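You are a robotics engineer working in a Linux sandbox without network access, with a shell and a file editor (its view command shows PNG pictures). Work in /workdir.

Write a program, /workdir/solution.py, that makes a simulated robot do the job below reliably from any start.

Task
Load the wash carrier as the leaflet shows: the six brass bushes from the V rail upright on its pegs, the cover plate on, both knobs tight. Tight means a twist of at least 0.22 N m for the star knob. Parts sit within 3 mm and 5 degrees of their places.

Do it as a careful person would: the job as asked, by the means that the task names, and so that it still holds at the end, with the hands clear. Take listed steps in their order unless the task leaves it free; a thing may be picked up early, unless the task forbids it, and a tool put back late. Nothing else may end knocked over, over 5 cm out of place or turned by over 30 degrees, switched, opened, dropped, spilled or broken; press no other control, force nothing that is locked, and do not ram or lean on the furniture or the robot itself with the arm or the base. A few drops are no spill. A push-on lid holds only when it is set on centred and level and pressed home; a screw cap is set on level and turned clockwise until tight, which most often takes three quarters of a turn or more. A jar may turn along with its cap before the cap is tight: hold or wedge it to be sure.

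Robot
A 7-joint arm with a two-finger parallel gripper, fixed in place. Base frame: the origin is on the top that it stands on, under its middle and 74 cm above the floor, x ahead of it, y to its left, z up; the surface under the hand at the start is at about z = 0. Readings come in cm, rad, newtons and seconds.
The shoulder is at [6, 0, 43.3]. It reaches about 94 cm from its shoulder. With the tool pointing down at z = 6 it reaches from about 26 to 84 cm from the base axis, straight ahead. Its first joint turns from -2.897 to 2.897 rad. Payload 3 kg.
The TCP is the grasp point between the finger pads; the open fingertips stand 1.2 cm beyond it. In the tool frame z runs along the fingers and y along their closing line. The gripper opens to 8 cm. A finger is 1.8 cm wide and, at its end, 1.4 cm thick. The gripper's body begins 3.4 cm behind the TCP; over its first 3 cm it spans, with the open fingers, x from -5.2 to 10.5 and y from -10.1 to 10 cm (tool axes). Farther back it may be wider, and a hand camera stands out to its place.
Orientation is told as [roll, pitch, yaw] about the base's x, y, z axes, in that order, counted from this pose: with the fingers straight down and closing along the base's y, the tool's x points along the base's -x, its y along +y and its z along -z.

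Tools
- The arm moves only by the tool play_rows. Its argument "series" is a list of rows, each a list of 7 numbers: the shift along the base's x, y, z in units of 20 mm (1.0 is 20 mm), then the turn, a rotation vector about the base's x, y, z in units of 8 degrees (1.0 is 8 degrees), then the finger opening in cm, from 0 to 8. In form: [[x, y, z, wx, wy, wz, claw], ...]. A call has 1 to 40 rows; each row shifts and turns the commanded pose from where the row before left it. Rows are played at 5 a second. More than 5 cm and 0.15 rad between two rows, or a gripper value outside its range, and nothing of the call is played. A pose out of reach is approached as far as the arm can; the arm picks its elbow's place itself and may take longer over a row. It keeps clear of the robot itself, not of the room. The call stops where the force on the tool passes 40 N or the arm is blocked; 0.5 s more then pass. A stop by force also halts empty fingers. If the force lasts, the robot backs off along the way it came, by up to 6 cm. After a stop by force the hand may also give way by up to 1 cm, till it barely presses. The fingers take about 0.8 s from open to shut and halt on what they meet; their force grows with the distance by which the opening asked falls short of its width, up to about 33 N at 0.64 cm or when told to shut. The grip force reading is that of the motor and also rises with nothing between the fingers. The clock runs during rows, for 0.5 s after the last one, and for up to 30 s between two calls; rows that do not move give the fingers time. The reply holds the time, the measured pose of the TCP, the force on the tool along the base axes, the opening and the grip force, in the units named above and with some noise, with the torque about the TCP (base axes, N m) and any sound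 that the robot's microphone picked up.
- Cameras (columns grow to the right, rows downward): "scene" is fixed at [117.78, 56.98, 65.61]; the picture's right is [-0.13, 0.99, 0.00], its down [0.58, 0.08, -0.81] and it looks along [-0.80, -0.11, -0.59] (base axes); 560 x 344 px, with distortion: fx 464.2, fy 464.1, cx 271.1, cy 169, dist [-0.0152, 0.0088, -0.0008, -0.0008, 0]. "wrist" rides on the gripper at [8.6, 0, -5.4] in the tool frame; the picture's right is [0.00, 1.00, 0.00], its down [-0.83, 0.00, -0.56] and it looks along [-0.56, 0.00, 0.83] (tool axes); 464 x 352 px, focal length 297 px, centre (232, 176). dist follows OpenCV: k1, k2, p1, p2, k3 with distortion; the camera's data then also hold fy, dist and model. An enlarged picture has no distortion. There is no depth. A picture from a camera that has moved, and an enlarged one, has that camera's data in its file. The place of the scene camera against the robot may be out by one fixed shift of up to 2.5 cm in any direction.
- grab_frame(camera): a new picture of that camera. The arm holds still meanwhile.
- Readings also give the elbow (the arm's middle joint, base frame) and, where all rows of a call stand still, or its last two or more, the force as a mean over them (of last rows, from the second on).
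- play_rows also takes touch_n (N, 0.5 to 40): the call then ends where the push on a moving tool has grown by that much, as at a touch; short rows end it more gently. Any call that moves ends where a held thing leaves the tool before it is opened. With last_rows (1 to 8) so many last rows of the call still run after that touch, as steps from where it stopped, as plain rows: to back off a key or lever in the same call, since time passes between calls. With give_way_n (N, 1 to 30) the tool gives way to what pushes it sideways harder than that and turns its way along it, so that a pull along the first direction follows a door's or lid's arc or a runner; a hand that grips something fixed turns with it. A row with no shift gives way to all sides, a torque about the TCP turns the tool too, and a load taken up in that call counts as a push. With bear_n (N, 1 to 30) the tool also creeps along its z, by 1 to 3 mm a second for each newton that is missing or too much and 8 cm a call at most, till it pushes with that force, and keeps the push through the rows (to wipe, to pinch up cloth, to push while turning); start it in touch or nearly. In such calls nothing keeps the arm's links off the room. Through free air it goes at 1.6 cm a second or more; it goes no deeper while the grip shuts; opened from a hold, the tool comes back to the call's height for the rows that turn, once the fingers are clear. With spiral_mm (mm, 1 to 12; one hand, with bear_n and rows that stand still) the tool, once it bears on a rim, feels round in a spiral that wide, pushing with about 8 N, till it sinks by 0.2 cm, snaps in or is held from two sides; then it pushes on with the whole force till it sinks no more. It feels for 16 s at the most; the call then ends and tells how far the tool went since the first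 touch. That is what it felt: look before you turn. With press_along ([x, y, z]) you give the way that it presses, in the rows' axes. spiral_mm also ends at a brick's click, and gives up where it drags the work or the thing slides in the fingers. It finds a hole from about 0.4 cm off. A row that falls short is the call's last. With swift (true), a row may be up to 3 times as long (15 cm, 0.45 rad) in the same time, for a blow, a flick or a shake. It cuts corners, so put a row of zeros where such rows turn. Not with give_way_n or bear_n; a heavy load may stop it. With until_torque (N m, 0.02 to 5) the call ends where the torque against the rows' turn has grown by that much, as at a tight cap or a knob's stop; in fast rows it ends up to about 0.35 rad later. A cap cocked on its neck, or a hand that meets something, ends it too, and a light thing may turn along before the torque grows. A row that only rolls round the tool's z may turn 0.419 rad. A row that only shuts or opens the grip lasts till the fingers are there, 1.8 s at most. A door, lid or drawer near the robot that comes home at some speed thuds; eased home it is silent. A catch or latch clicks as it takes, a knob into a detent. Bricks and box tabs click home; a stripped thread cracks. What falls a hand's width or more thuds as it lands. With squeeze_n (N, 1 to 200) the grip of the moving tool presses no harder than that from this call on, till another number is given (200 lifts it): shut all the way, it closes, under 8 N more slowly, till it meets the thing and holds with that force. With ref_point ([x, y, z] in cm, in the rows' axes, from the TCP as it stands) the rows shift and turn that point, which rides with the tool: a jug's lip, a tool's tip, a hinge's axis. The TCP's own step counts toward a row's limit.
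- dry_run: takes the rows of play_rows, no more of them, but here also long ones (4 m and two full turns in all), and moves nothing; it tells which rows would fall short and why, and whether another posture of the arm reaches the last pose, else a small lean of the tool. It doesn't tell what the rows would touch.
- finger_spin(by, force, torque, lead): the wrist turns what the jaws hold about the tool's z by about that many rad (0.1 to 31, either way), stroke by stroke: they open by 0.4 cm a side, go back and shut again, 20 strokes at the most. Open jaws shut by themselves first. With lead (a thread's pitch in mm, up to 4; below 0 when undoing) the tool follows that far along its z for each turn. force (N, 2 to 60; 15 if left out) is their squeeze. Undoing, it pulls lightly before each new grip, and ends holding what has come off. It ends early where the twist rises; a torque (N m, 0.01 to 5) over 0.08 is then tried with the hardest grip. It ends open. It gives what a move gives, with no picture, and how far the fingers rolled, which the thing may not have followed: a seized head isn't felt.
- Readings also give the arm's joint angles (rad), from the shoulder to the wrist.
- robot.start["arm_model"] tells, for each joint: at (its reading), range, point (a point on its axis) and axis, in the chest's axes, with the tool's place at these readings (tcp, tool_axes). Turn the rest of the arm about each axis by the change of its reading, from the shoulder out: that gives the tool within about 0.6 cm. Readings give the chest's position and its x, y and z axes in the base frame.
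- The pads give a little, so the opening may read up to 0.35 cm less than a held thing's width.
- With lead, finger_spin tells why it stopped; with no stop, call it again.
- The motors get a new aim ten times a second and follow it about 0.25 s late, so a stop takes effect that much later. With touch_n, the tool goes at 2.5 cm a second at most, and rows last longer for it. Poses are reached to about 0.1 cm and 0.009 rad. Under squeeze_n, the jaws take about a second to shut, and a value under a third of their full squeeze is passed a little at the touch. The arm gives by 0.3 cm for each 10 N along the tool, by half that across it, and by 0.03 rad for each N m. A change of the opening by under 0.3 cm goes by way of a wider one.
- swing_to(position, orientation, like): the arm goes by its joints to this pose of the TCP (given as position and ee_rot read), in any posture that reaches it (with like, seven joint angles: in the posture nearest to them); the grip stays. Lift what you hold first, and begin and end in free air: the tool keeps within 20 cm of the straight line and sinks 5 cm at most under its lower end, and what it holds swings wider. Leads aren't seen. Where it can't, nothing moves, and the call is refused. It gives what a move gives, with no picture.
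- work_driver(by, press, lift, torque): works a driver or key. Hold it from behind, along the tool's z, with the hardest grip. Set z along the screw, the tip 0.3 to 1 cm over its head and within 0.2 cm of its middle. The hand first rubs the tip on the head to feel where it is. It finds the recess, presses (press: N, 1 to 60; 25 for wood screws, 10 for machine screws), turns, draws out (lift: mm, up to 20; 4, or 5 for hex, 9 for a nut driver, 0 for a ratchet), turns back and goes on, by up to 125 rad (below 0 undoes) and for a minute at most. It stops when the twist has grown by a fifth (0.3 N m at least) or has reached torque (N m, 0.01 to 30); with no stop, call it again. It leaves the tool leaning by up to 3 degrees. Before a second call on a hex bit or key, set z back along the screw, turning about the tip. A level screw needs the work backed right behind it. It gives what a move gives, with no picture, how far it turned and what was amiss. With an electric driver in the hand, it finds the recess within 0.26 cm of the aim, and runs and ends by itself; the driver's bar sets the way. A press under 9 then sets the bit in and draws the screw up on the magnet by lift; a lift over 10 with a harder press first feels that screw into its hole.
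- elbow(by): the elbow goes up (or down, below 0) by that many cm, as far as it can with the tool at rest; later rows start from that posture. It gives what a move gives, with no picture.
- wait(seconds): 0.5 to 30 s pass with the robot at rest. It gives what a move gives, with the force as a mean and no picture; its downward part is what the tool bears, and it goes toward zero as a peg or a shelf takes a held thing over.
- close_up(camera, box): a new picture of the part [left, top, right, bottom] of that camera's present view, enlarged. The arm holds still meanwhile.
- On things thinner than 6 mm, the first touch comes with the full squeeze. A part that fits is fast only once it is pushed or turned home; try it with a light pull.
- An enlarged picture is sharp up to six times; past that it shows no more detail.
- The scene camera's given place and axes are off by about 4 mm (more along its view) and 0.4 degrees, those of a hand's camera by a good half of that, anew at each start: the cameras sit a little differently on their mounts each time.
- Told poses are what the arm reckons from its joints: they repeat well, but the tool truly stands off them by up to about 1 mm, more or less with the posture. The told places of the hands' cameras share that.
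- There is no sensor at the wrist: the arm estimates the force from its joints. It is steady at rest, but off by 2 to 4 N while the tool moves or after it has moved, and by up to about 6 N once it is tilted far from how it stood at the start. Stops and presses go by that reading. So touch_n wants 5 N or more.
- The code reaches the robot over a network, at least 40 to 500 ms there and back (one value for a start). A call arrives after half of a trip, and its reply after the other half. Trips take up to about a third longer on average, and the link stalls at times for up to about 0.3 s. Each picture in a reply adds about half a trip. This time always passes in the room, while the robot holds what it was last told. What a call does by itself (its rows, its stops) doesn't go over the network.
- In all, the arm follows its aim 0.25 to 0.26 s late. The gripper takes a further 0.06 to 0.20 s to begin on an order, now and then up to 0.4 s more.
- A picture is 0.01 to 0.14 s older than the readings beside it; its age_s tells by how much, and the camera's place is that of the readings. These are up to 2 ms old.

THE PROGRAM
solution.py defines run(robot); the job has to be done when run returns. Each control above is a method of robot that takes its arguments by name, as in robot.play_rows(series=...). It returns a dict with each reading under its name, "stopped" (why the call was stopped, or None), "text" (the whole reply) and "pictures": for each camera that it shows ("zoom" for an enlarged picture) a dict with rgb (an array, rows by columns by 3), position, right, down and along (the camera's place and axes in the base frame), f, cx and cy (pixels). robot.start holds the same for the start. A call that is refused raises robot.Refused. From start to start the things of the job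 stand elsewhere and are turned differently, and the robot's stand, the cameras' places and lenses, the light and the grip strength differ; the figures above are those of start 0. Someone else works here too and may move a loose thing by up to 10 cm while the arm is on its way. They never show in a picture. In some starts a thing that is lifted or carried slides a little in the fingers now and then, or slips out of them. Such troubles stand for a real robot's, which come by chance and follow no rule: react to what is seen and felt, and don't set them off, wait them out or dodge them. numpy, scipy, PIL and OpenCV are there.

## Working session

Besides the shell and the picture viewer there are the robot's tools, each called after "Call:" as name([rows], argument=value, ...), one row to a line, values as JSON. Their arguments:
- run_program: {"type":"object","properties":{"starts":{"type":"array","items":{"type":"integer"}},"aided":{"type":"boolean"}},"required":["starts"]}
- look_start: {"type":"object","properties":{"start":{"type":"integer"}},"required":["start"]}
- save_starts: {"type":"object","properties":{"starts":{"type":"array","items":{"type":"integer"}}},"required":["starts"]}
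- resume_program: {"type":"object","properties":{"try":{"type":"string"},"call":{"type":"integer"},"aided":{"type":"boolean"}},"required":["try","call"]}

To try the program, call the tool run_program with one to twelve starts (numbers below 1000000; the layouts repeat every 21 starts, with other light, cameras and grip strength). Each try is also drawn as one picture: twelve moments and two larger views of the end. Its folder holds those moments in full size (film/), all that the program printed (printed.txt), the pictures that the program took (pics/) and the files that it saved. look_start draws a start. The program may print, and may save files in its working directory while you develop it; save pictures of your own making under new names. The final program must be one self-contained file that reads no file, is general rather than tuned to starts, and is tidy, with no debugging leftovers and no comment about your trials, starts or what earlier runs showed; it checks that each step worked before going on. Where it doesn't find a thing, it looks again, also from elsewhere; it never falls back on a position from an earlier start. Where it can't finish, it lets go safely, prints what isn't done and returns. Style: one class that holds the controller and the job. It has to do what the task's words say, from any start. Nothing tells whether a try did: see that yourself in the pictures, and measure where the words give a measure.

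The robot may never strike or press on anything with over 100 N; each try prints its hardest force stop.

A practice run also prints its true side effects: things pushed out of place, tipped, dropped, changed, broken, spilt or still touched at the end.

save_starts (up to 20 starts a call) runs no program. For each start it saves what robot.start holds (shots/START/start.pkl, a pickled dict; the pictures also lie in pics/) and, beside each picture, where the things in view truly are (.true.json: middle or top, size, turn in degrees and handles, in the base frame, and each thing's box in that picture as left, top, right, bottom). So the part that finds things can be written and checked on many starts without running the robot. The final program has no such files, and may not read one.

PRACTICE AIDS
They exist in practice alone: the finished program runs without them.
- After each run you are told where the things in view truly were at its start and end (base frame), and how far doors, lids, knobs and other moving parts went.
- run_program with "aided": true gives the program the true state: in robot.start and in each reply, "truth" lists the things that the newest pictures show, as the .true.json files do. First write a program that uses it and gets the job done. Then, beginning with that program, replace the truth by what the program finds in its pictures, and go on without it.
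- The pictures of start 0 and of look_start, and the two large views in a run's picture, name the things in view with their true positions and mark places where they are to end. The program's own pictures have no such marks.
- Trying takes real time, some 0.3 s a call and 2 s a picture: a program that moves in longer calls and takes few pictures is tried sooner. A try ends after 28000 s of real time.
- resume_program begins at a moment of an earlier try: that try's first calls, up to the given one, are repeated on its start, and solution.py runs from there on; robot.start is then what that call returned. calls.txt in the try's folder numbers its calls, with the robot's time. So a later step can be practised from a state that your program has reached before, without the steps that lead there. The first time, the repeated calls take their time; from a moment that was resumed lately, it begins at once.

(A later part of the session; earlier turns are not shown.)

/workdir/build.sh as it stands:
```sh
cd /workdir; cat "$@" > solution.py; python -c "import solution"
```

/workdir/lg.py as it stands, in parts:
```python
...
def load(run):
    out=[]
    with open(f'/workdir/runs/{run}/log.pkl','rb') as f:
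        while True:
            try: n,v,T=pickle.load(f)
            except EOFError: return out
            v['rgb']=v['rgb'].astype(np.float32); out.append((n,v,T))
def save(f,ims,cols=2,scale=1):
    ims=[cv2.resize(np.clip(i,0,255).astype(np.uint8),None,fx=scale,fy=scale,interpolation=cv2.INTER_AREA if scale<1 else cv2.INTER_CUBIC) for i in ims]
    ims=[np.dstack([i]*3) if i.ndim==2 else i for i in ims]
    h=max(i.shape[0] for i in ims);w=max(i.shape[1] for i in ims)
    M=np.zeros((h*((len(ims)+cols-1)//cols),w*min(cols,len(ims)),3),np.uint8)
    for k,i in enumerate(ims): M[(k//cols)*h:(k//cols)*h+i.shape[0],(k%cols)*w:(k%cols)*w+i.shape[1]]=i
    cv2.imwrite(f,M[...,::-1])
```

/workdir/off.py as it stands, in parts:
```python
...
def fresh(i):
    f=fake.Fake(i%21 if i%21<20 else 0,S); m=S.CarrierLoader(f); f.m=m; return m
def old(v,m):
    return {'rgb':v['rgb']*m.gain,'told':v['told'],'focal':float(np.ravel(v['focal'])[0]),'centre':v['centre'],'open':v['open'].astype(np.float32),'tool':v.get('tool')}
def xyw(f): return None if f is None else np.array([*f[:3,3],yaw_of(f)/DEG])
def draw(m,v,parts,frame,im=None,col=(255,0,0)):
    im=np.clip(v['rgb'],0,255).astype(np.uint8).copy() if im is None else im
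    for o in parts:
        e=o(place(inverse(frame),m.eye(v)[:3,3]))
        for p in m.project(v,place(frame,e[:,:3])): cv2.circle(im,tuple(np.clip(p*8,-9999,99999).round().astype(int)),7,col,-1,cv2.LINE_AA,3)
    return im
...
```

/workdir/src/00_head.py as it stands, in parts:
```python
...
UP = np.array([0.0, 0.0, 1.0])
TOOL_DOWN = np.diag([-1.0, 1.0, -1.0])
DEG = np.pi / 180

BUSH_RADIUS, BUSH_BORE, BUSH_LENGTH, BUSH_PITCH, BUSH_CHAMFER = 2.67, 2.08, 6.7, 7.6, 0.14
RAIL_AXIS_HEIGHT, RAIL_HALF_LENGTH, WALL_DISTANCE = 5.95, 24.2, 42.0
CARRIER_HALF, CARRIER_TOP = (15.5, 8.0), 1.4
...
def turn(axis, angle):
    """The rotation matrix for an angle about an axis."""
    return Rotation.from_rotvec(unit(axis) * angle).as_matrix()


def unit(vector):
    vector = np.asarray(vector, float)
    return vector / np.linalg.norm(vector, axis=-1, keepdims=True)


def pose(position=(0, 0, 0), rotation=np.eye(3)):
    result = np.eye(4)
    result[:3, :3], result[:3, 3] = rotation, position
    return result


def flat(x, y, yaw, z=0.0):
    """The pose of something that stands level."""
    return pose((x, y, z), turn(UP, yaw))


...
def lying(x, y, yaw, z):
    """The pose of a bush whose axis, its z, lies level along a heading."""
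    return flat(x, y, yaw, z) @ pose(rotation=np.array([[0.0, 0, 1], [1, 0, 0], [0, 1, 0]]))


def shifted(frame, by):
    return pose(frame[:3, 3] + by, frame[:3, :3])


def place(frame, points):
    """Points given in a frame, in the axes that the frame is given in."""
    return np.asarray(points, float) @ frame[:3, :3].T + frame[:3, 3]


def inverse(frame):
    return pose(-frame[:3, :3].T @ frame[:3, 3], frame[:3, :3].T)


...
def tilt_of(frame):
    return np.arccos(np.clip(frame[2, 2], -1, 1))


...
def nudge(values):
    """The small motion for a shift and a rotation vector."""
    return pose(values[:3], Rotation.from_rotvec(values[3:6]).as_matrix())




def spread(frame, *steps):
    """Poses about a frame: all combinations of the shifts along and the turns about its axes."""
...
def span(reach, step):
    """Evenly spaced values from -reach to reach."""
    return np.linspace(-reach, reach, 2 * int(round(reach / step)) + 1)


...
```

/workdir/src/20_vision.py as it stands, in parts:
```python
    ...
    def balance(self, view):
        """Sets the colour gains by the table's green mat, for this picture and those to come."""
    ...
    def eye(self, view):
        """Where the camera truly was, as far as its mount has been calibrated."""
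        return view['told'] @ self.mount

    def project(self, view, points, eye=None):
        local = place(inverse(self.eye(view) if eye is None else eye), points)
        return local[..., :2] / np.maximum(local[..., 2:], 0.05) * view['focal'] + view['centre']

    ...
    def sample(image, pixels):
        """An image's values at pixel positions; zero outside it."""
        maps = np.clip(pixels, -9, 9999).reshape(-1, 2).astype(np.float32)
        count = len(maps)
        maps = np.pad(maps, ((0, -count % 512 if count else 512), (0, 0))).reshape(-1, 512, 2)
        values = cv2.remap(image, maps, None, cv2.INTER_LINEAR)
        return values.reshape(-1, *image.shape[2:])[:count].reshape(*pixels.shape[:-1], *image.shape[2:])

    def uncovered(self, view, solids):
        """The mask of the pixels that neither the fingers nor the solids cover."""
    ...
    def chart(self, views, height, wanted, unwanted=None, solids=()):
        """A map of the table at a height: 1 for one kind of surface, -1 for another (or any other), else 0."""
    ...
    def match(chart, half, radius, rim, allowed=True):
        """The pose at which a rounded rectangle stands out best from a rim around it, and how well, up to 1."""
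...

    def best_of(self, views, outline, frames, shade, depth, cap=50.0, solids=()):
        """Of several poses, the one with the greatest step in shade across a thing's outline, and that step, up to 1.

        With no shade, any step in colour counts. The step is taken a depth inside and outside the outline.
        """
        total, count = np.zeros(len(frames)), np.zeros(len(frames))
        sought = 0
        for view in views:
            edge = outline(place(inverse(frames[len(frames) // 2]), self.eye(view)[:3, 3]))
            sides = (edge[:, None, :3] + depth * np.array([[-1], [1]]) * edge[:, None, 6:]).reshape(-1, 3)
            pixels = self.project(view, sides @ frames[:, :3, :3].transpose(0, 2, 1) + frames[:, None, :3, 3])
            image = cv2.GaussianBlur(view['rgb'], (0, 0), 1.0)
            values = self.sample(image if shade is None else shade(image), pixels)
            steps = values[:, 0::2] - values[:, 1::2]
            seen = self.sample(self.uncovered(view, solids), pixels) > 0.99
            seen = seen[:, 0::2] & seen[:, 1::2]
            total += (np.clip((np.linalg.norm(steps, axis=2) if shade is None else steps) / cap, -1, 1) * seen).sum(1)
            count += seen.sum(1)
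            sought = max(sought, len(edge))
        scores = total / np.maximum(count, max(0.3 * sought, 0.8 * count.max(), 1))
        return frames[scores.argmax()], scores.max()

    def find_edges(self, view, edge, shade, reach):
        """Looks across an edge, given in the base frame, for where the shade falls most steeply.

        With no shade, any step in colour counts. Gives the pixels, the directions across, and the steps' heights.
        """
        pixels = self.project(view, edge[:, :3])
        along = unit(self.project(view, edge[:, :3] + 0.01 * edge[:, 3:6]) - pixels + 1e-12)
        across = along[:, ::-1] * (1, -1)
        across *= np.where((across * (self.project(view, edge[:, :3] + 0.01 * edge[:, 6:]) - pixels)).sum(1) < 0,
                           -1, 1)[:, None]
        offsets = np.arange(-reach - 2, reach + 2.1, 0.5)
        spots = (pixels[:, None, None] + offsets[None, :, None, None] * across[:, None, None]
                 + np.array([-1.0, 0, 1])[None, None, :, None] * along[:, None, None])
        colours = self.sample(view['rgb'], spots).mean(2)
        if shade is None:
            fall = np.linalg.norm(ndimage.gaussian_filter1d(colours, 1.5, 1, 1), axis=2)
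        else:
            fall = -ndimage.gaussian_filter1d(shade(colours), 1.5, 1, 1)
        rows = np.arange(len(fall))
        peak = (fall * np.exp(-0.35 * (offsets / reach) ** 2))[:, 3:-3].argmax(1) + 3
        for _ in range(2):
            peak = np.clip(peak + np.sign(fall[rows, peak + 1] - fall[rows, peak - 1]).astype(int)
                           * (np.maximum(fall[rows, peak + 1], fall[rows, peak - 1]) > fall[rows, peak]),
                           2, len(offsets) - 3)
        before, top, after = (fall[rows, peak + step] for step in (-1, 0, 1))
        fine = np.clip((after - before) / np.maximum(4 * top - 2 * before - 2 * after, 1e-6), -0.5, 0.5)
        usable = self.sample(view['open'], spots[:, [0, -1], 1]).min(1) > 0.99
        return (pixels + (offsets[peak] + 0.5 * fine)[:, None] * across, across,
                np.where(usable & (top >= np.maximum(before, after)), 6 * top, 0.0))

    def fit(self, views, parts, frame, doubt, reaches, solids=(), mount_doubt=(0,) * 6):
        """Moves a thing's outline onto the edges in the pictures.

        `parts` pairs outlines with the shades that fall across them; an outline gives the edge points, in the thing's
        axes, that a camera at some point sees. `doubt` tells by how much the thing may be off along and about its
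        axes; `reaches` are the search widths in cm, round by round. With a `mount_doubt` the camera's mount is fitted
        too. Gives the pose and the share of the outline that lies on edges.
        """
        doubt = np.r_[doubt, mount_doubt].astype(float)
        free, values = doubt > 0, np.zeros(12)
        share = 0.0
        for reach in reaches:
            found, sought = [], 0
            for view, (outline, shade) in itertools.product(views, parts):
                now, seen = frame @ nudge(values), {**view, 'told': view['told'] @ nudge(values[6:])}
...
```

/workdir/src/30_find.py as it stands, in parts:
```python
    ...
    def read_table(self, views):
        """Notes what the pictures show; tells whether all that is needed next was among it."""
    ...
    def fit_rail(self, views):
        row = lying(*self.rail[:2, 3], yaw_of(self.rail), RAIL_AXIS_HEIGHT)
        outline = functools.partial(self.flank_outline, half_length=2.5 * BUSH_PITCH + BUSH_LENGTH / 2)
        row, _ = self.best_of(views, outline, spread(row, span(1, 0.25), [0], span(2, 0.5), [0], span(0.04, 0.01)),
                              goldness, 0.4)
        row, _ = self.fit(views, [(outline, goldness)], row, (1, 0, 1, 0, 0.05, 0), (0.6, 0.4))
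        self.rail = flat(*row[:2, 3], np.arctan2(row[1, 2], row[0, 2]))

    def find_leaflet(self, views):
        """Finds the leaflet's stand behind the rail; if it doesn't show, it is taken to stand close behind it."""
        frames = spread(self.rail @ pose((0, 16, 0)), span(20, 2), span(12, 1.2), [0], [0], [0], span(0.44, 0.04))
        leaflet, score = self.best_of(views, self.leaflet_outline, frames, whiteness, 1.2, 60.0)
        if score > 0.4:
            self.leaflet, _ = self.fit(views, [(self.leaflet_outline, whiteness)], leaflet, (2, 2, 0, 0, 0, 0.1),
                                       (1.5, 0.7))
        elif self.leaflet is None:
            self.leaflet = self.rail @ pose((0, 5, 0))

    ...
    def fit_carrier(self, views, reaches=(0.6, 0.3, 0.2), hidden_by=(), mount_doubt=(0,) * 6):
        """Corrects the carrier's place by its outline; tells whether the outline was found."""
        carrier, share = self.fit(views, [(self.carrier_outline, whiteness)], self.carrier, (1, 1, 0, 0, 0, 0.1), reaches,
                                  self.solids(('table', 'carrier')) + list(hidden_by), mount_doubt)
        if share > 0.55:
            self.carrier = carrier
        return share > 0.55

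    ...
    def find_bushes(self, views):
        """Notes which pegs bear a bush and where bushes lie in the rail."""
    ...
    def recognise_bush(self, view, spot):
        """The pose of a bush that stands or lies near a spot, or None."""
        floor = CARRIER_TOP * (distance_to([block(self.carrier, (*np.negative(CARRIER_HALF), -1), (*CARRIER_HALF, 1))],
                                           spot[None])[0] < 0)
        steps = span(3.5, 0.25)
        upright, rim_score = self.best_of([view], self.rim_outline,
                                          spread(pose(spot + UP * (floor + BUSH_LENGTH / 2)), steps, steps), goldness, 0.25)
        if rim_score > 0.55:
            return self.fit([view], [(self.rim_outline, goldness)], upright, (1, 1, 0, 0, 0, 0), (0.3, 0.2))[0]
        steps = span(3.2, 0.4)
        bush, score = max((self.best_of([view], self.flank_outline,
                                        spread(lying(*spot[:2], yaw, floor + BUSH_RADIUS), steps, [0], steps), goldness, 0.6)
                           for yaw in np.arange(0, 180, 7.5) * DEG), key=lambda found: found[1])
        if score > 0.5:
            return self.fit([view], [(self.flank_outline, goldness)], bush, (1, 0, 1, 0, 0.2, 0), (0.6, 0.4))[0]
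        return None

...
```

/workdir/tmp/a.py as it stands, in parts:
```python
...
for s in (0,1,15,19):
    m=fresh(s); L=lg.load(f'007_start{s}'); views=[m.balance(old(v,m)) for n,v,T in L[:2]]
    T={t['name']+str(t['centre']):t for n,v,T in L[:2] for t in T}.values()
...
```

View /workdir/tmp/m.png

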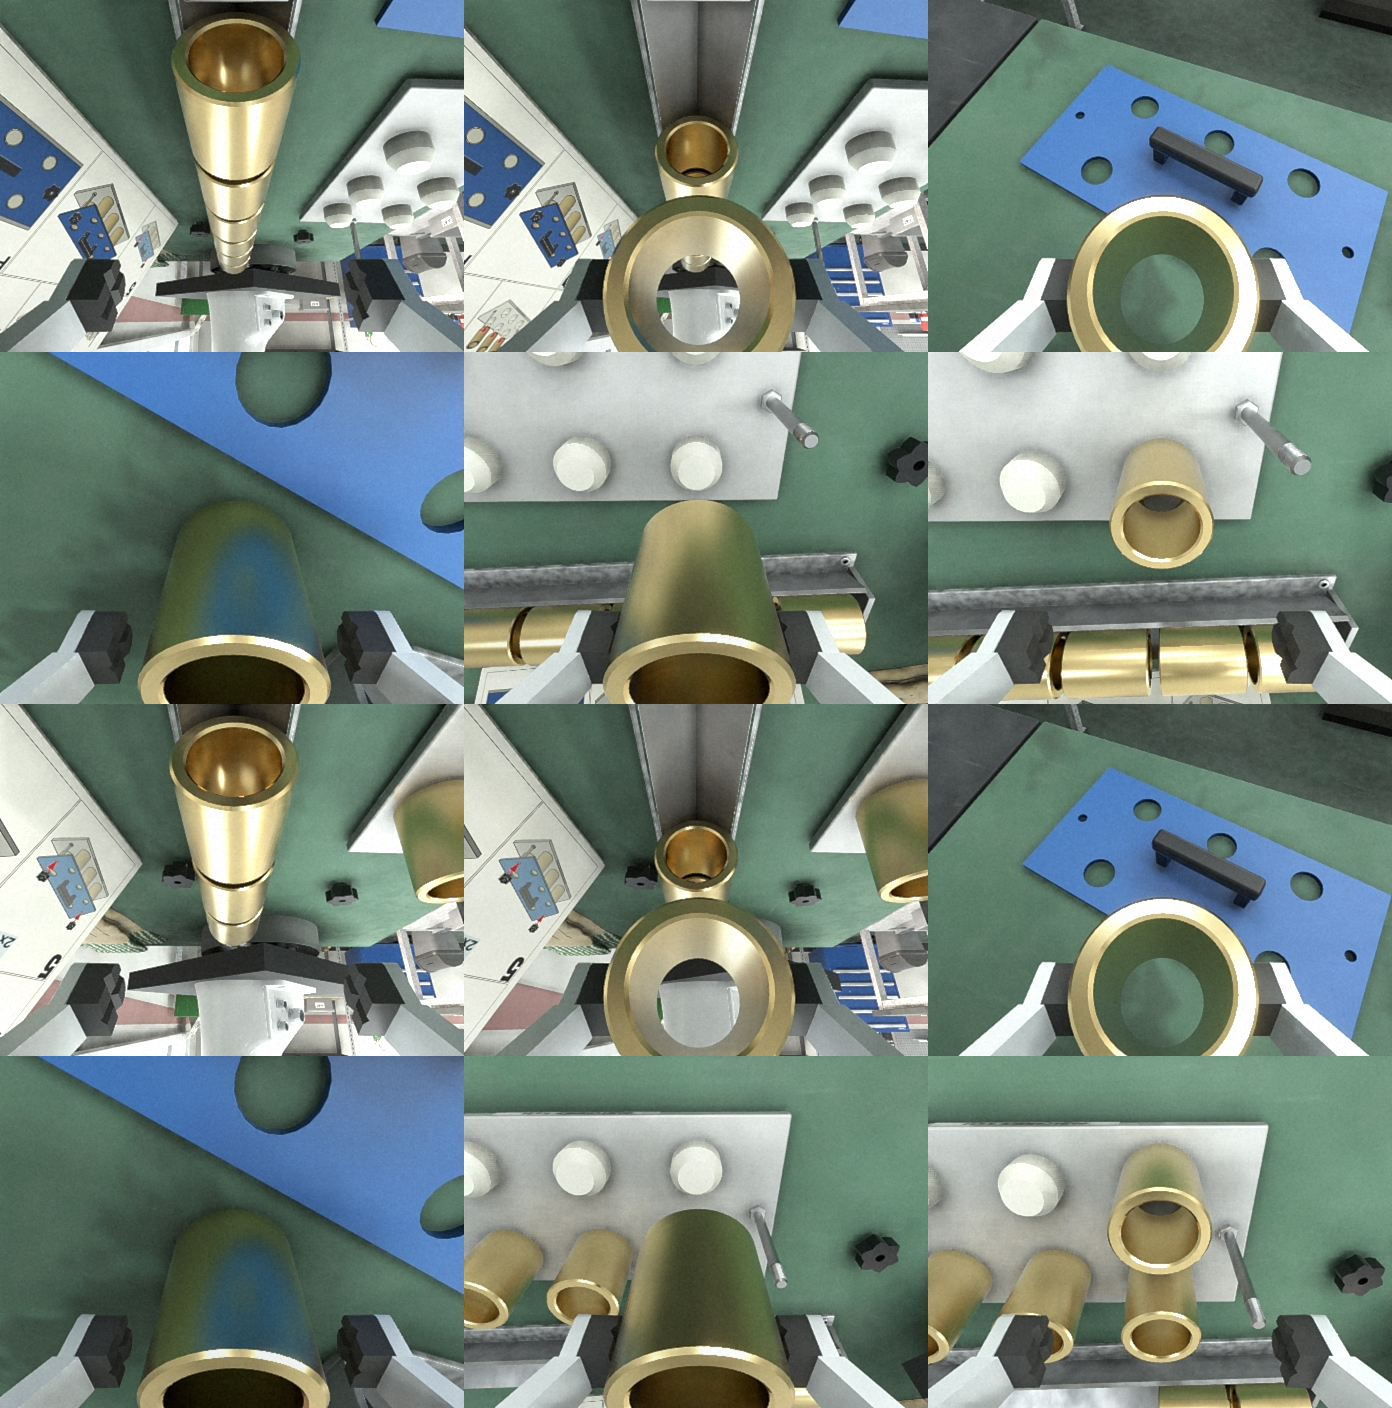

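```bash
cd /workdir && sh build.sh src/00_head.py src/10_arm.py src/20_vision.py src/30_find.py && cat > tmp/b.py <<'EOF'
import sys; sys.path.insert(0,'.')
from off import *
for s in (1,15,0,19):
    m=fresh(s); L=lg.load(f'007_start{s}'); views=[m.balance(old(v,m)) for n,v,T in L[:2]]
    row,a=m.match(m.chart(views[:1],RAIL_AXIS_HEIGHT,'brass'),(3*BUSH_PITCH-0.5,2.4),0,3); c,b=m.match(m.chart(views[:1],CARRIER_TOP,'white','mat'),CARRIER_HALF,0,2.5)
    m.rail=row if place(inverse(row),c[:3,3])[1]<0 else row@flat(0,0,np.pi); m.fit_rail(views); ok=m.read_table(views)
    cv=[old(v,m) for n,v,T in L if n=='carrier']
    print(s,'cal',m.fit_carrier(cv,(0.8,0.4,0.2,0.2),mount_doubt=(0.2,)*3+(0.004,)*3), m.mount[:3,3], Rotation.from_matrix(m.mount[:3,:3]).as_rotvec()/DEG)
    m.fit_rail(views); m.find_bushes(views); print(' rail',xyw(m.rail),'car',xyw(m.carrier))
    ims=[];k=0
    for n,v,T in L:
        if n not in('pre','lift','above','stood','over','done'): continue
        v=old(v,m); tool=v['tool']; B=[t for t in T if 'bush' in t['name']]
        tr=min(B,key=lambda t:np.linalg.norm(np.array(t['centre'])-tool[:3,3]))
        t0=time.time()
        if n=='pre':
            b=min(m.bushes,key=lambda b:np.linalg.norm(b[:3,3]-tool[:3,3]))
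            if place(inverse(b),m.eye(v)[:3,3])[2]<0: b=b@pose(rotation=turn((0,1,0),np.pi))
            g,sc=m.best_of([v],m.rim_outline,spread(b,span(0.6,0.15),[0],span(1.5,0.15)),goldness,0.25)
            f,sh=m.fit([v],[(m.rim_outline,goldness)],g,(0.3,0.05,1,0,0,0),(0.3,0.2)); parts=[m.rim_outline]
            nominal=inverse(shifted(tool,-UP*9))@f
        elif n in('lift','above'):
            g=tool@nominal
            frames=tool@spread(pose(),span(0.6,0.3),[0],span(0.6,0.3),[0],span(0.5,0.05))@nominal
            g,sc=m.best_of([v],m.rim_outline,frames,goldness,0.25)
            f,sh=m.fit([v],[(m.rim_outline,goldness),(m.bore_outline,None)],g,(0.05,0.5,0.5,0.2,0.02,0),(0.4,0.25,0.15)); parts=[m.rim_outline,m.bore_outline]
        else:
            g=pose(tool[:3,3]+UP*(1.2-3.35)); 
            if n=='stood': g[2,3]=3.35
            if n=='done': g[2,3]=4.75
            g,sc=m.best_of([v],m.rim_outline,spread(g,span(1.2,0.12),span(1.2,0.12),span(0.6,0.2) if n=='over' else [0]),goldness,0.25)
            f,sh=m.fit([v],[(m.rim_outline,goldness)],g,(0.5,0.5,0.5,0,0,0),(0.3,0.2)); parts=[m.rim_outline]
        if k<12 or n in ('above',): print('  ',n,'sc %.2f sh %.2f'%(sc,sh),f[:3,3],'tilt %.1f'%(tilt_of(f)/DEG),'| true',tr['centre'],tr.get('tilt'),'err',f[:3,3]-tr['centre'],'%.2fs'%(time.time()-t0))
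        if k<6: ims.append(draw(m,v,parts,f))
        k+=1
    lg.save(f'tmp/m{s}.png',ims,3,1)
EOF
python tmp/b.py
```

```text
1 cal True [-0.09  0.04 -0.37] [ 0.12 -0.05 -0.04]
 rail [ 37.5  -30.21   0.   -45.46] car [ 23.38 -43.76   0.   -47.71]
   pre sc 0.30 sh 0.26 [ 51.   -43.73   6.4 ] tilt 90.0 | true [50.9, -43.8, 5.9] 90 err [0.1  0.07 0.5 ] 0.02s
   lift sc 0.41 sh 0.66 [ 50.5  -43.47  15.24] tilt 86.7 | true [50.9, -43.9, 14.9] 90 err [-0.4   0.43  0.34] 0.03s
   above sc 0.80 sh 0.71 [ 56.54 -57.92  12.88] tilt 0.2 | true [56.5, -57.9, 13.3] 1 err [ 0.04 -0.02 -0.42] 0.03s
   stood sc 1.00 sh 0.45 [ 56.64 -57.79   3.38] tilt 0.0 | true [56.6, -58.0, 3.4] 0 err [ 0.04  0.21 -0.02] 0.02s
   over sc 0.47 sh 0.76 [ 20.11 -35.06  16.83] tilt 0.0 | true [20.7, -34.5, 16.0] 0 err [-0.59 -0.56  0.83] 0.05s
   done sc 0.85 sh 0.50 [ 20.9  -34.4    4.79] tilt 0.0 | true [20.7, -34.5, 4.8] 0 err [ 0.2   0.1  -0.01] 0.02s
   pre sc 0.31 sh 0.25 [ 45.73 -38.47   6.52] tilt 90.0 | true [45.5, -38.5, 5.9] 90 err [0.23 0.03 0.62] 0.02s
   lift sc 0.41 sh 0.31 [ 45.47 -38.25  15.81] tilt 101.1 | true [45.6, -38.5, 14.9] 90 err [-0.13  0.25  0.91] 0.04s
   above sc 0.80 sh 0.33 [ 56.9  -57.47  13.33] tilt 10.4 | true [56.6, -57.9, 13.3] 0 err [0.3  0.43 0.03] 0.04s
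   stood sc 0.99 sh 0.46 [ 56.8  -57.69   3.38] tilt 0.0 | true [56.6, -58.0, 3.4] 0 err [ 0.2   0.31 -0.02] 0.02s
   over sc 0.51 sh 0.42 [ 26.59 -40.57  16.02] tilt 0.0 | true [26.5, -41.0, 16.0] 0 err [0.09 0.43 0.02] 0.05s
   done sc 0.85 sh 0.61 [ 26.63 -40.98   5.02] tilt 0.0 | true [26.6, -40.9, 4.8] 0 err [ 0.03 -0.08  0.22] 0.02s
   above sc 0.77 sh 0.38 [ 56.88 -57.42  13.34] tilt 10.3 | true [56.6, -57.9, 13.3] 1 err [0.28 0.48 0.04] 0.03s
   above sc 0.78 sh 0.67 [ 56.65 -57.99  12.83] tilt 0.8 | true [56.6, -58.0, 13.3] 0 err [ 0.05  0.01 -0.47] 0.03s
   above sc 0.80 sh 0.68 [ 56.65 -58.06  12.38] tilt 0.2 | true [56.6, -58.1, 12.9] 1 err [ 0.05  0.04 -0.52] 0.03s
   above sc 0.67 sh 0.28 [ 56.53 -58.03  13.06] tilt 4.4 | true [56.6, -57.9, 13.3] 0 err [-0.07 -0.13 -0.24] 0.03s
15 cal True [-0.09 -0.03 -0.27] [ 0.24  0.44 -0.29]
 rail [47.84 15.06  0.    0.14] car [54.93 -1.1   0.   -9.04]
   pre sc 0.27 sh 0.26 [67.05 15.05  6.48] tilt 90.0 | true [67.0, 15.0, 5.9] 90 err [0.05 0.05 0.58] 0.02s
   lift sc 0.38 sh 0.23 [64.84 14.82 15.02] tilt 97.2 | true [67.0, 14.8, 14.9] 90 err [-2.16  0.02  0.12] 0.03s
   above sc 0.77 sh 0.29 [35.03 -9.23 12.96] tilt 3.4 | true [34.9, -9.0, 13.1] 1 err [ 0.13 -0.23 -0.14] 0.03s
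   stood sc 0.91 sh 0.44 [35.09 -9.12  3.46] tilt 0.0 | true [35.0, -9.0, 3.4] 0 err [ 0.09 -0.12  0.06] 0.02s
   over sc 0.45 sh 0.30 [47.22  4.44 15.77] tilt 0.0 | true [47.1, 4.4, 15.7] 0 err [0.12 0.04 0.07] 0.05s
   done sc 0.92 sh 0.71 [47.14  4.58  4.97] tilt 0.0 | true [47.2, 4.5, 4.8] 0 err [-0.06  0.08  0.17] 0.02s
   pre sc 0.30 sh 0.29 [59.49 14.98  6.51] tilt 90.0 | true [59.4, 15.0, 5.9] 90 err [ 0.09 -0.02  0.61] 0.02s
   lift sc 0.39 sh 0.26 [58.42 15.09 15.81] tilt 107.3 | true [59.5, 14.9, 14.9] 90 err [-1.08  0.19  0.91] 0.03s
   above sc 0.73 sh 0.66 [77.14 23.1  12.86] tilt 1.9 | true [77.1, 23.0, 13.4] 0 err [ 0.04  0.1  -0.54] 0.03s
   stood sc 1.00 sh 0.44 [77.04 22.95  3.58] tilt 0.0 | true [77.1, 22.9, 3.4] 0 err [-0.06  0.05  0.18] 0.02s
   over sc 0.35 sh 0.59 [55.31  3.88 16.82] tilt 0.0 | true [55.7, 3.2, 16.1] 0 err [-0.39  0.68  0.72] 0.05s
   done sc 0.97 sh 0.67 [55.7   3.1   4.78] tilt 0.0 | true [55.7, 3.1, 4.8] 0 err [-0.    0.   -0.02] 0.02s
   above sc 0.73 sh 0.39 [77.06 22.21 12.92] tilt 15.6 | true [77.0, 24.0, 12.9] 22 err [ 0.06 -1.79  0.02] 0.03s
   above sc 0.68 sh 0.44 [77.03 22.23 13.26] tilt 12.0 | true [77.0, 23.6, 13.2] 17 err [ 0.03 -1.37  0.06] 0.03s
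   above sc 0.64 sh 0.67 [77.11 23.   12.83] tilt 0.3 | true [77.1, 23.0, 13.3] 1 err [ 0.01  0.   -0.47] 0.03s
   above sc 0.76 sh 0.38 [76.98 22.16 13.1 ] tilt 13.7 | true [77.0, 23.9, 13.1] 23 err [-0.02 -1.74  0.  ] 0.03s
0 cal True [ 0.04 -0.02  0.2 ] [0.02 0.01 0.1 ]
 rail [23.23 44.58  0.   45.27] car [42.33 37.04  0.   31.16]
   pre sc 0.30 sh 0.34 [36.92 57.99  6.39] tilt 90.0 | true [36.8, 58.0, 5.9] 90 err [ 0.12 -0.01  0.49] 0.02s
   lift sc 0.29 sh 0.30 [36.52 57.52 16.02] tilt 118.8 | true [36.7, 58.1, 14.8] 86 err [-0.18 -0.58  1.22] 0.03s
   above sc 0.77 sh 0.63 [25.35 13.01 12.86] tilt 2.0 | true [25.4, 12.8, 13.3] 4 err [-0.05  0.21 -0.44] 0.03s
   stood sc 0.92 sh 0.48 [25.58 12.73  3.31] tilt 0.0 | true [25.3, 12.9, 3.4] 0 err [ 0.28 -0.17 -0.09] 0.01s
   over sc 0.52 sh 0.41 [25.63 12.68 13.19] tilt 0.0 | true [25.3, 12.9, 13.3] 1 err [ 0.33 -0.22 -0.11] 0.05s
19 cal True [-0.03  0.05 -0.  ] [0.15 0.18 0.22]
 rail [47.95 15.06  0.    0.48] car [44.98 -1.76  0.   17.45]
   pre sc 0.25 sh 0.28 [67.13 15.1   6.41] tilt 90.0 | true [67.0, 15.0, 5.9] 90 err [0.13 0.1  0.51] 0.02s
   lift sc 0.33 sh 0.62 [66.47 14.96 15.13] tilt 86.4 | true [67.0, 14.9, 14.8] 90 err [-0.53  0.06  0.33] 0.03s
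   above sc 0.73 sh 0.67 [69.07 -9.03 12.93] tilt 0.9 | true [69.0, -9.0, 13.3] 0 err [ 0.07 -0.03 -0.37] 0.03s
   stood sc 0.98 sh 0.48 [69.   -9.04  3.56] tilt 0.0 | true [69.0, -9.1, 3.4] 0 err [-0.    0.06  0.16] 0.02s
   over sc 0.29 sh 0.18 [55.99 -2.   20.72] tilt 0.0 | true [57.9, -3.7, 21.9] 29 err [-1.91  1.7  -1.18] 0.04s
```

View /workdir/tmp/m1.png

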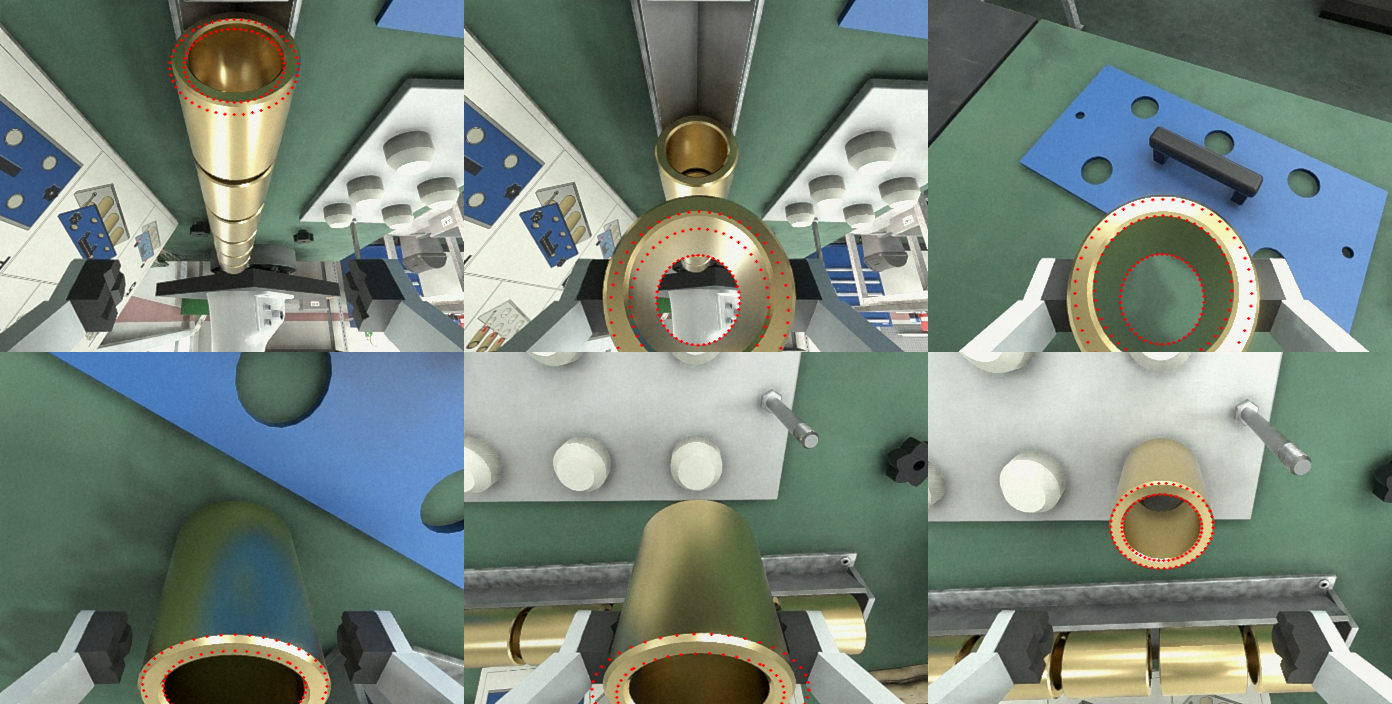

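```bash
cd /workdir && cat > tmp/c.py <<'EOF'
import sys; sys.path.insert(0,'.')
from off import *
def prep(s):
    m=fresh(s); L=lg.load(f'007_start{s}'); views=[m.balance(old(v,m)) for n,v,T in L[:2]]
    row,a=m.match(m.chart(views[:1],RAIL_AXIS_HEIGHT,'brass'),(3*BUSH_PITCH-0.5,2.4),0,3); c,b=m.match(m.chart(views[:1],CARRIER_TOP,'white','mat'),CARRIER_HALF,0,2.5)
    m.rail=row if place(inverse(row),c[:3,3])[1]<0 else row@flat(0,0,np.pi); m.fit_rail(views); ok=m.read_table(views)
    cv=[old(v,m) for n,v,T in L if n=='carrier']
    m.fit_carrier(cv,(0.8,0.4,0.2,0.2),mount_doubt=(0.2,)*3+(0.004,)*3)
    m.fit_rail(views); m.find_bushes(views)
    return m,L
if __name__=='__main__':
  ims=[]
  for s,idx in ((1,(9,10,12,16)),(19,(9,10,)),(15,(16,19))):
    m,L=prep(s)
    for i in idx:
        n,v,T=L[i]; v=old(v,m); tool=v['tool']
        tr=min([t for t in T if 'bush' in t['name']],key=lambda t:np.linalg.norm(np.array(t['centre'])-tool[:3,3]))
        print(n,tr)
        c=np.array(tr['centre'])+UP*3.35
        g=np.arange(-3.5,3.5,0.02); P=np.stack(np.meshgrid(g,-g,0.0),-1)[:,:,0]+c
        im=np.clip(m.sample(v['rgb'],m.project(v,P)),0,255).astype(np.uint8)
        for r in (2.0,2.7): 
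            for a in np.arange(0,360,15)*DEG: cv2.circle(im,(int(175+r*50*np.cos(a)),int(175+r*50*np.sin(a))),1,(255,0,0),-1)
        ims.append(im)
  lg.save('tmp/m.png',ims,4,1)
EOF
python tmp/c.py
```

```text
above {'name': 'brass bush', 'centre': [56.5, -57.9, 13.3], 'size': [5.3, 5.3, 6.7], 'yaw': -113.0, 'tilt': 1, 'foot_top_z': [9.9, 16.7]}
stood {'name': 'brass bush', 'centre': [56.6, -58.0, 3.4], 'size': [5.3, 5.3, 6.7], 'yaw': -113.0, 'tilt': 0, 'foot_top_z': [0.0, 6.7]}
done {'name': 'brass bush', 'centre': [20.7, -34.5, 4.8], 'size': [5.3, 5.3, 6.7], 'yaw': -138.0, 'tilt': 0, 'foot_top_z': [1.4, 8.1]}
above {'name': 'brass bush', 'centre': [56.6, -57.9, 13.3], 'size': [5.3, 5.3, 6.7], 'yaw': -113.0, 'tilt': 0, 'foot_top_z': [9.9, 16.7]}
above {'name': 'brass bush', 'centre': [69.0, -9.0, 13.3], 'size': [5.3, 5.3, 6.7], 'yaw': -113.0, 'tilt': 0, 'foot_top_z': [10.0, 16.7]}
stood {'name': 'brass bush', 'centre': [69.0, -9.1, 3.4], 'size': [5.3, 5.3, 6.7], 'yaw': -113.0, 'tilt': 0, 'foot_top_z': [0.0, 6.7]}
above {'name': 'brass bush', 'centre': [77.1, 23.0, 13.4], 'size': [5.3, 5.3, 6.7], 'yaw': 90.0, 'tilt': 0, 'foot_top_z': [10.0, 16.7]}
done {'name': 'brass bush', 'centre': [55.7, 3.1, 4.8], 'size': [5.3, 5.3, 6.7], 'yaw': 126.0, 'tilt': 0, 'foot_top_z': [1.4, 8.1]}
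```

View /workdir/tmp/m.png

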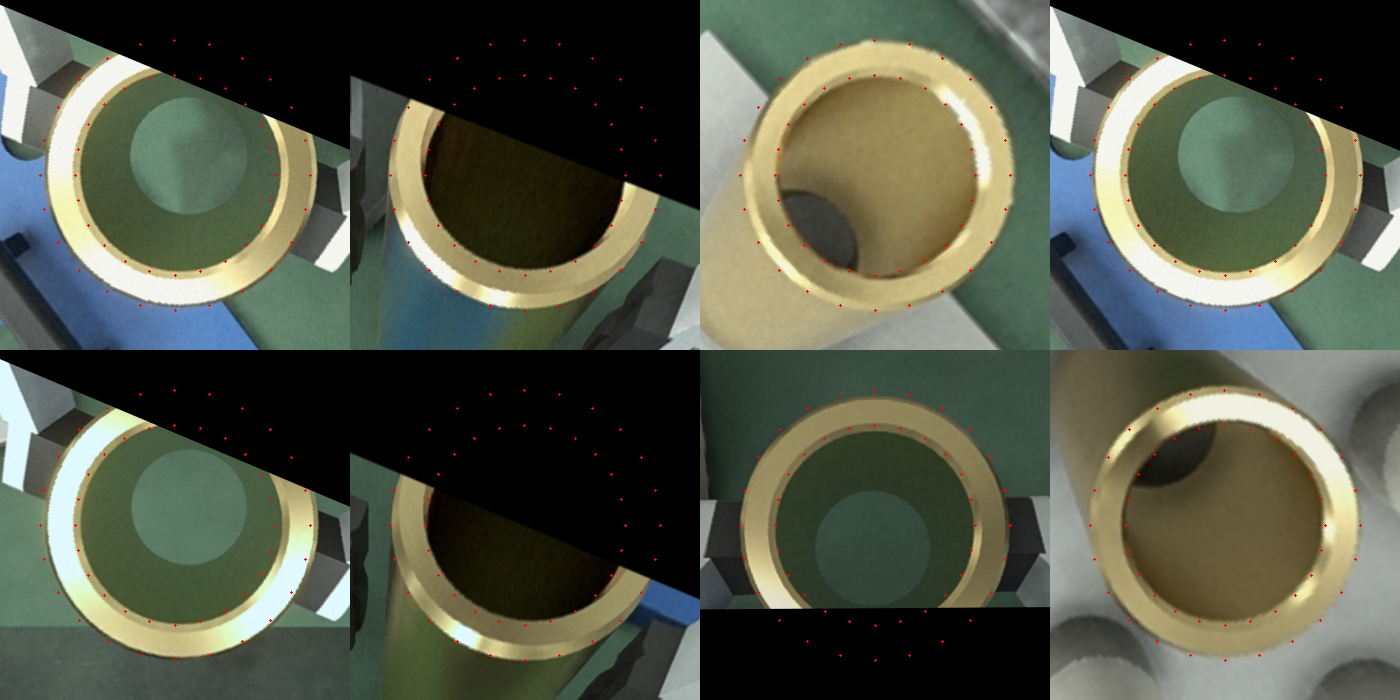

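```bash
cd /workdir && python - <<'EOF'
import re
p='src/00_head.py'; s=open(p).read()
s=s.replace("2.67, 2.08, 6.7, 7.6, 0.14","2.67, 1.98, 6.7, 7.6, 0.13").replace("values[3:6]).as_matrix())\n\n\n\n\ndef spread","values[3:6]).as_matrix())\n\n\ndef spread")
open(p,'w').write(s)
p='src/20_vision.py'; s=open(p).read()
a=s.index("    def best_of("); b=s.index("    def find_edges(")
s=s[:a]+'''    def best_of(self, views, parts, frames, depth, cap=50.0, solids=()):
        """Of several poses, the one with the greatest step in shade across a thing's outline, and that step, up to 1.

        `parts` pairs outlines with the shades that fall across them; an outline gives the edge points, in the thing's
        axes, that a camera at some point sees. With no shade, any step in colour counts. The step is taken a depth
        inside and outside the outline.
        """
        scores = 0
        for outline, shade in parts:
            total = count = sought = 0
            for view in views:
                edge = outline(place(inverse(frames[len(frames) // 2]), self.eye(view)[:3, 3]))
                sides = (edge[:, None, :3] + depth * np.array([[-1], [1]]) * edge[:, None, 6:]).reshape(-1, 3)
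                pixels = self.project(view, sides @ frames[:, :3, :3].transpose(0, 2, 1) + frames[:, None, :3, 3])
                image = cv2.GaussianBlur(view['rgb'], (0, 0), 1.0)
                values = self.sample(image if shade is None else shade(image), pixels)
                steps = values[:, 0::2] - values[:, 1::2]
                seen = self.sample(self.uncovered(view, solids), pixels) > 0.99
                seen = seen[:, 0::2] & seen[:, 1::2]
                steps = np.linalg.norm(steps, axis=2) if shade is None else steps
                total, count = total + (np.clip(steps / cap, -1, 1) * seen).sum(1), count + seen.sum(1)
                sought = max(sought, len(edge))
            scores = scores + total / np.maximum(count, max(0.25 * sought, 0.8 * count.max(), 8)) / len(parts)
        return frames[scores.argmax()], scores.max()

'''+s[b:]
s=s.replace('''        `parts` pairs outlines with the shades that fall across them; an outline gives the edge points, in the thing's
        axes, that a camera at some point sees. `doubt` tells by how much the thing may be off along and about its
        axes; `reaches` are the search widths in cm, round by round. With a `mount_doubt` the camera's mount is fitted
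        too. Gives the pose and the share of the outline that lies on edges.''','''        `doubt` tells by how much the thing may be off along and about its axes; `reaches` are the search widths in cm,
        round by round. With a `mount_doubt` the camera's mount is fitted too. Gives the pose and the share of the
        outline that lies on edges.''')
open(p,'w').write(s)
p='src/30_find.py'; s=open(p).read()
s=s.replace('''self.best_of(views, outline, spread(row, span(1, 0.25), [0], span(2, 0.5), [0], span(0.04, 0.01)),
                              goldness, 0.4)''','''self.best_of(views, [(outline, goldness)],
                              spread(row, span(1, 0.25), [0], span(2, 0.5), [0], span(0.04, 0.01)), 0.4)''')
s=s.replace("self.best_of(views, self.leaflet_outline, frames, whiteness, 1.2, 60.0)","self.best_of(views, [(self.leaflet_outline, whiteness)], frames, 1.2, 60.0)")
s=s.replace('''self.best_of([view], self.rim_outline,
                                          spread(pose(spot + UP * (floor + BUSH_LENGTH / 2)), steps, steps), goldness, 0.25)''','''self.best_of([view], [(self.rim_outline, goldness)],
                                          spread(pose(spot + UP * (floor + BUSH_LENGTH / 2)), steps, steps), 0.25)''')
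s=s.replace('''self.best_of([view], self.flank_outline,
                                        spread(lying(*spot[:2], yaw, floor + BUSH_RADIUS), steps, [0], steps), goldness, 0.6)''','''self.best_of([view], [(self.flank_outline, goldness)],
                                        spread(lying(*spot[:2], yaw, floor + BUSH_RADIUS), steps, [0], steps), 0.6)''')
open(p,'w').write(s)
EOF
sh build.sh src/00_head.py src/10_arm.py src/20_vision.py src/30_find.py && cat > tmp/b.py <<'EOF'
import sys; sys.path.insert(0,'.'); sys.path.insert(0,'tmp')
from c import *
def inhand(m,v,tool,held,parts,shift,swing,depth=0.12):
    best=max((m.best_of([v],parts,tool@spread(pose(rotation=turn((0,1,0),p)),span(shift,0.1),[0],span(shift,0.2))@held,depth) for p in span(swing,0.05)),key=lambda f:f[1])
    f,sh=m.fit([v],parts,best[0],(0.3,0.03,0.3,0.01,0.1,0),(0.15,0.1))
    return f,best[1],sh
for s in (1,15,0,19):
    m,L=prep(s); print(s)
    ims=[];k=0
    for n,v,T in L:
        if n not in('pre','above','stood','over','done'): continue
        v=old(v,m); tool=v['tool']; B=[t for t in T if 'bush' in t['name']]
        tr=min(B,key=lambda t:np.linalg.norm(np.array(t['centre'])-tool[:3,3]))
        t0=time.time(); rim=(m.rim_outline,goldness)
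        if n=='pre':
            b=min(m.bushes,key=lambda b:np.linalg.norm(b[:3,3]-tool[:3,3]))
            if place(inverse(b),m.eye(v)[:3,3])[2]<0: b=b@pose(rotation=turn((0,1,0),np.pi))
            parts=[(m.rim_outline,None),(m.flank_outline,goldness)]
            g,sc=m.best_of([v],parts,spread(b,span(0.4,0.1),[0],span(1.5,0.1)),0.15)
            f,sh=m.fit([v],parts,g,(0.3,0.05,1,0,0,0),(0.2,0.15))
            nominal=inverse(shifted(tool,-UP*9))@f; z=nominal[:3,2]*(1,0,1); z=unit(z); nominal=pose(nominal[:3,3]*(1,0,1),np.c_[np.cross((0,1,0),z),(0,1,0),z])
        elif n=='above':
            parts=[rim,(m.bore_outline,blueness)]
            f,sc,sh=inhand(m,v,tool,nominal,parts,0.8,0.5)
        elif n=='over':
            parts=[rim,(m.flank_outline,None)]
            f,sc,sh=inhand(m,v,tool,pose((0,0,3.35-1.2),TOOL_DOWN),parts,0.8,0.2)
        else:
            g=pose(tool[:3,3]); g[2,3]=3.35 if n=='stood' else 4.75; parts=[rim]
            g,sc=m.best_of([v],parts,spread(g,span(1.2,0.1),span(1.2,0.1)),0.2)
            f,sh=m.fit([v],parts,g,(0.5,0.5,0.03,0,0,0),(0.2,0.15))
        print('  %-5s'%n,'sc %.2f sh %.2f'%(sc,sh),'tilt %.1f'%(tilt_of(f)/DEG),tr.get('tilt'),'err',f[:3,3]-tr['centre'],'%.2fs'%(time.time()-t0))
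        if k<6: ims.append(draw(m,v,[p[0] for p in parts],f))
        k+=1
    lg.save(f'tmp/m{s}.png',ims,3,1)
EOF
python tmp/b.py | sort -s -k1,1 | awk 'NF>1'
```

```text
  above sc 0.51 sh 0.71 tilt 1.0 1 err [0.08 0.07 0.23] 0.12s
  above sc 0.53 sh 0.74 tilt 0.1 0 err [0.03 0.05 0.17] 0.13s
  above sc 0.51 sh 0.49 tilt 1.1 1 err [0.05 0.03 0.16] 0.12s
  above sc 0.52 sh 0.76 tilt 0.3 0 err [0.08 0.1  0.18] 0.12s
  above sc 0.52 sh 0.74 tilt 0.9 1 err [0.08 0.12 0.13] 0.14s
  above sc 0.44 sh 0.72 tilt 0.6 0 err [0.07 0.06 0.17] 0.13s
  above sc 0.51 sh 0.60 tilt 1.5 1 err [ 0.1  -0.02  0.19] 0.18s
  above sc 0.47 sh 0.45 tilt 0.7 0 err [-0.01 -0.07  0.14] 0.19s
  above sc 0.64 sh 0.67 tilt 21.9 22 err [ 0.04 -0.07  0.2 ] 0.15s
  above sc 0.71 sh 0.36 tilt 27.2 17 err [ 0.01  0.88 -0.5 ] 0.18s
  above sc 0.45 sh 0.73 tilt 0.7 1 err [-0.   -0.1   0.28] 0.17s
  above sc 0.44 sh 0.62 tilt 21.7 23 err [ 0.03 -0.03  0.18] 0.18s
  above sc 0.50 sh 0.38 tilt 8.9 4 err [-0.1   0.19  0.23] 0.17s
  above sc 0.55 sh 0.90 tilt 0.4 0 err [0.11 0.07 0.3 ] 0.18s
  done  sc 0.81 sh 0.74 tilt 0.0 0 err [ 0.02 -0.07  0.24] 0.02s
  done  sc 0.85 sh 0.83 tilt 0.0 0 err [ 0.03 -0.11  0.23] 0.02s
  done  sc 0.83 sh 0.82 tilt 0.0 0 err [ 0.03 -0.14  0.22] 0.02s
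  done  sc 0.83 sh 0.73 tilt 0.0 0 err [-0.08 -0.12  0.23] 0.02s
  done  sc 0.74 sh 0.82 tilt 0.0 0 err [-0.1   0.02  0.25] 0.02s
  done  sc 0.80 sh 0.75 tilt 0.0 0 err [-0.06 -0.01  0.27] 0.02s
  done  sc 0.91 sh 0.84 tilt 0.0 0 err [-0.15  0.08  0.3 ] 0.03s
  done  sc 0.94 sh 0.83 tilt 0.0 0 err [-0.06  0.14  0.22] 0.03s
  done  sc 0.11 sh 0.08 tilt 0.0 0 err [ 8.25 -1.01 -0.06] 0.03s
  done  sc 0.06 sh 0.00 tilt 0.0 0 err [-2.34 -9.57 -0.05] 0.02s
  done  sc 0.05 sh 0.00 tilt 0.0 0 err [-1.26 -9.25 -0.05] 0.01s
  done  sc 0.09 sh 0.06 tilt 0.0 0 err [ 6.89 -9.74 -0.05] 0.03s
  over  sc 0.48 sh 0.75 tilt 0.3 0 err [ 0.02 -0.01  0.23] 0.07s
  over  sc 0.45 sh 0.82 tilt 0.1 0 err [ 0.07 -0.08  0.28] 0.07s
  over  sc 0.46 sh 0.83 tilt 0.8 0 err [ 0.07 -0.19  0.29] 0.07s
  over  sc 0.50 sh 0.93 tilt 0.1 0 err [-0.03 -0.09  0.2 ] 0.07s
  over  sc 0.63 sh 0.84 tilt 0.2 0 err [-0.08 -0.03  0.24] 0.08s
  over  sc 0.54 sh 0.90 tilt 0.2 0 err [-0.03  0.03  0.2 ] 0.09s
  over  sc 0.49 sh 0.90 tilt 0.3 0 err [-0.12  0.06  0.25] 0.10s
  over  sc 0.46 sh 0.79 tilt 0.1 0 err [-0.06  0.16  0.28] 0.11s
  over  sc 0.13 sh 0.17 tilt 19.0 0 err [ 8.32 -1.17 11.19] 0.10s
  over  sc 0.10 sh 0.00 tilt 8.6 0 err [-1.42 -8.73 10.94] 0.09s
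  over  sc 0.12 sh 0.17 tilt 5.7 0 err [-1.64 -8.07 11.16] 0.10s
  over  sc 0.22 sh 0.16 tilt 4.1 0 err [  6.7  -10.1   10.64] 0.11s
  over  sc 0.53 sh 0.82 tilt 1.0 1 err [-0.05  0.11  0.22] 0.10s
  over  sc 0.34 sh 0.84 tilt 28.4 29 err [ 0.14 -0.05  0.25] 0.10s
  pre   sc 0.74 sh 0.80 tilt 90.0 90 err [ 0.18 -0.14  0.29] 0.02s
  pre   sc 0.73 sh 0.81 tilt 90.0 90 err [ 0.22 -0.05  0.27] 0.02s
  pre   sc 0.75 sh 0.77 tilt 90.0 90 err [ 0.15 -0.08  0.26] 0.02s
  pre   sc 0.77 sh 0.77 tilt 90.0 90 err [ 0.17 -0.1   0.28] 0.02s
  pre   sc 0.77 sh 0.75 tilt 90.0 90 err [ 0.18 -0.14  0.25] 0.03s
  pre   sc 0.79 sh 0.40 tilt 90.0 90 err [-0.09  0.26  0.05] 0.03s
  pre   sc 0.65 sh 0.81 tilt 90.0 90 err [0.2  0.02 0.27] 0.03s
  pre   sc 0.67 sh 0.80 tilt 90.0 90 err [ 0.19 -0.02  0.3 ] 0.04s
  pre   sc 0.66 sh 0.84 tilt 90.0 90 err [0.18 0.01 0.32] 0.04s
  pre   sc 0.65 sh 0.80 tilt 90.0 90 err [0.16 0.01 0.3 ] 0.03s
  pre   sc 0.68 sh 0.77 tilt 90.0 90 err [ 0.18 -0.02  0.29] 0.03s
  pre   sc 0.70 sh 0.46 tilt 90.0 90 err [-0.29 -0.04  0.04] 0.04s
  pre   sc 0.73 sh 0.81 tilt 90.0 90 err [0.18 0.09 0.22] 0.03s
  pre   sc 0.67 sh 0.81 tilt 90.0 90 err [ 0.28 -0.02  0.29] 0.03s
  stood sc 0.96 sh 0.76 tilt 0.0 0 err [-0.06 -0.06  0.19] 0.02s
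  stood sc 0.97 sh 0.80 tilt 0.0 0 err [ 0.04 -0.09  0.18] 0.02s
  stood sc 1.00 sh 0.82 tilt 0.0 0 err [ 0.01 -0.02  0.17] 0.02s
  stood sc 1.00 sh 0.78 tilt 0.0 0 err [-0.09 -0.13  0.22] 0.02s
  stood sc 0.98 sh 0.76 tilt 0.0 0 err [ 0.04 -0.05  0.16] 0.02s
  stood sc 1.00 sh 0.88 tilt 0.0 0 err [ 0.02 -0.11  0.18] 0.02s
  stood sc 0.93 sh 0.78 tilt 0.0 0 err [-0.    0.11  0.23] 0.03s
  stood sc 1.00 sh 0.87 tilt 0.0 0 err [0.01 0.21 0.24] 0.03s
  stood sc 0.19 sh 0.15 tilt 0.0 0 err [ 1.48 -4.51 -0.05] 0.02s
  stood sc 0.16 sh 0.17 tilt 0.0 90 err [ 1.36 -2.94  0.65] 0.03s
  stood sc 0.15 sh 0.14 tilt 0.0 83 err [0.08 3.59 0.05] 0.03s
  stood sc 0.07 sh 0.00 tilt 0.0 28 err [-0.38 -0.65 -3.95] 0.01s
  stood sc 0.84 sh 0.86 tilt 0.0 0 err [-0.04  0.14  0.12] 0.03s
  stood sc 0.99 sh 0.84 tilt 0.0 0 err [-0.02 -0.13  0.21] 0.02s
```

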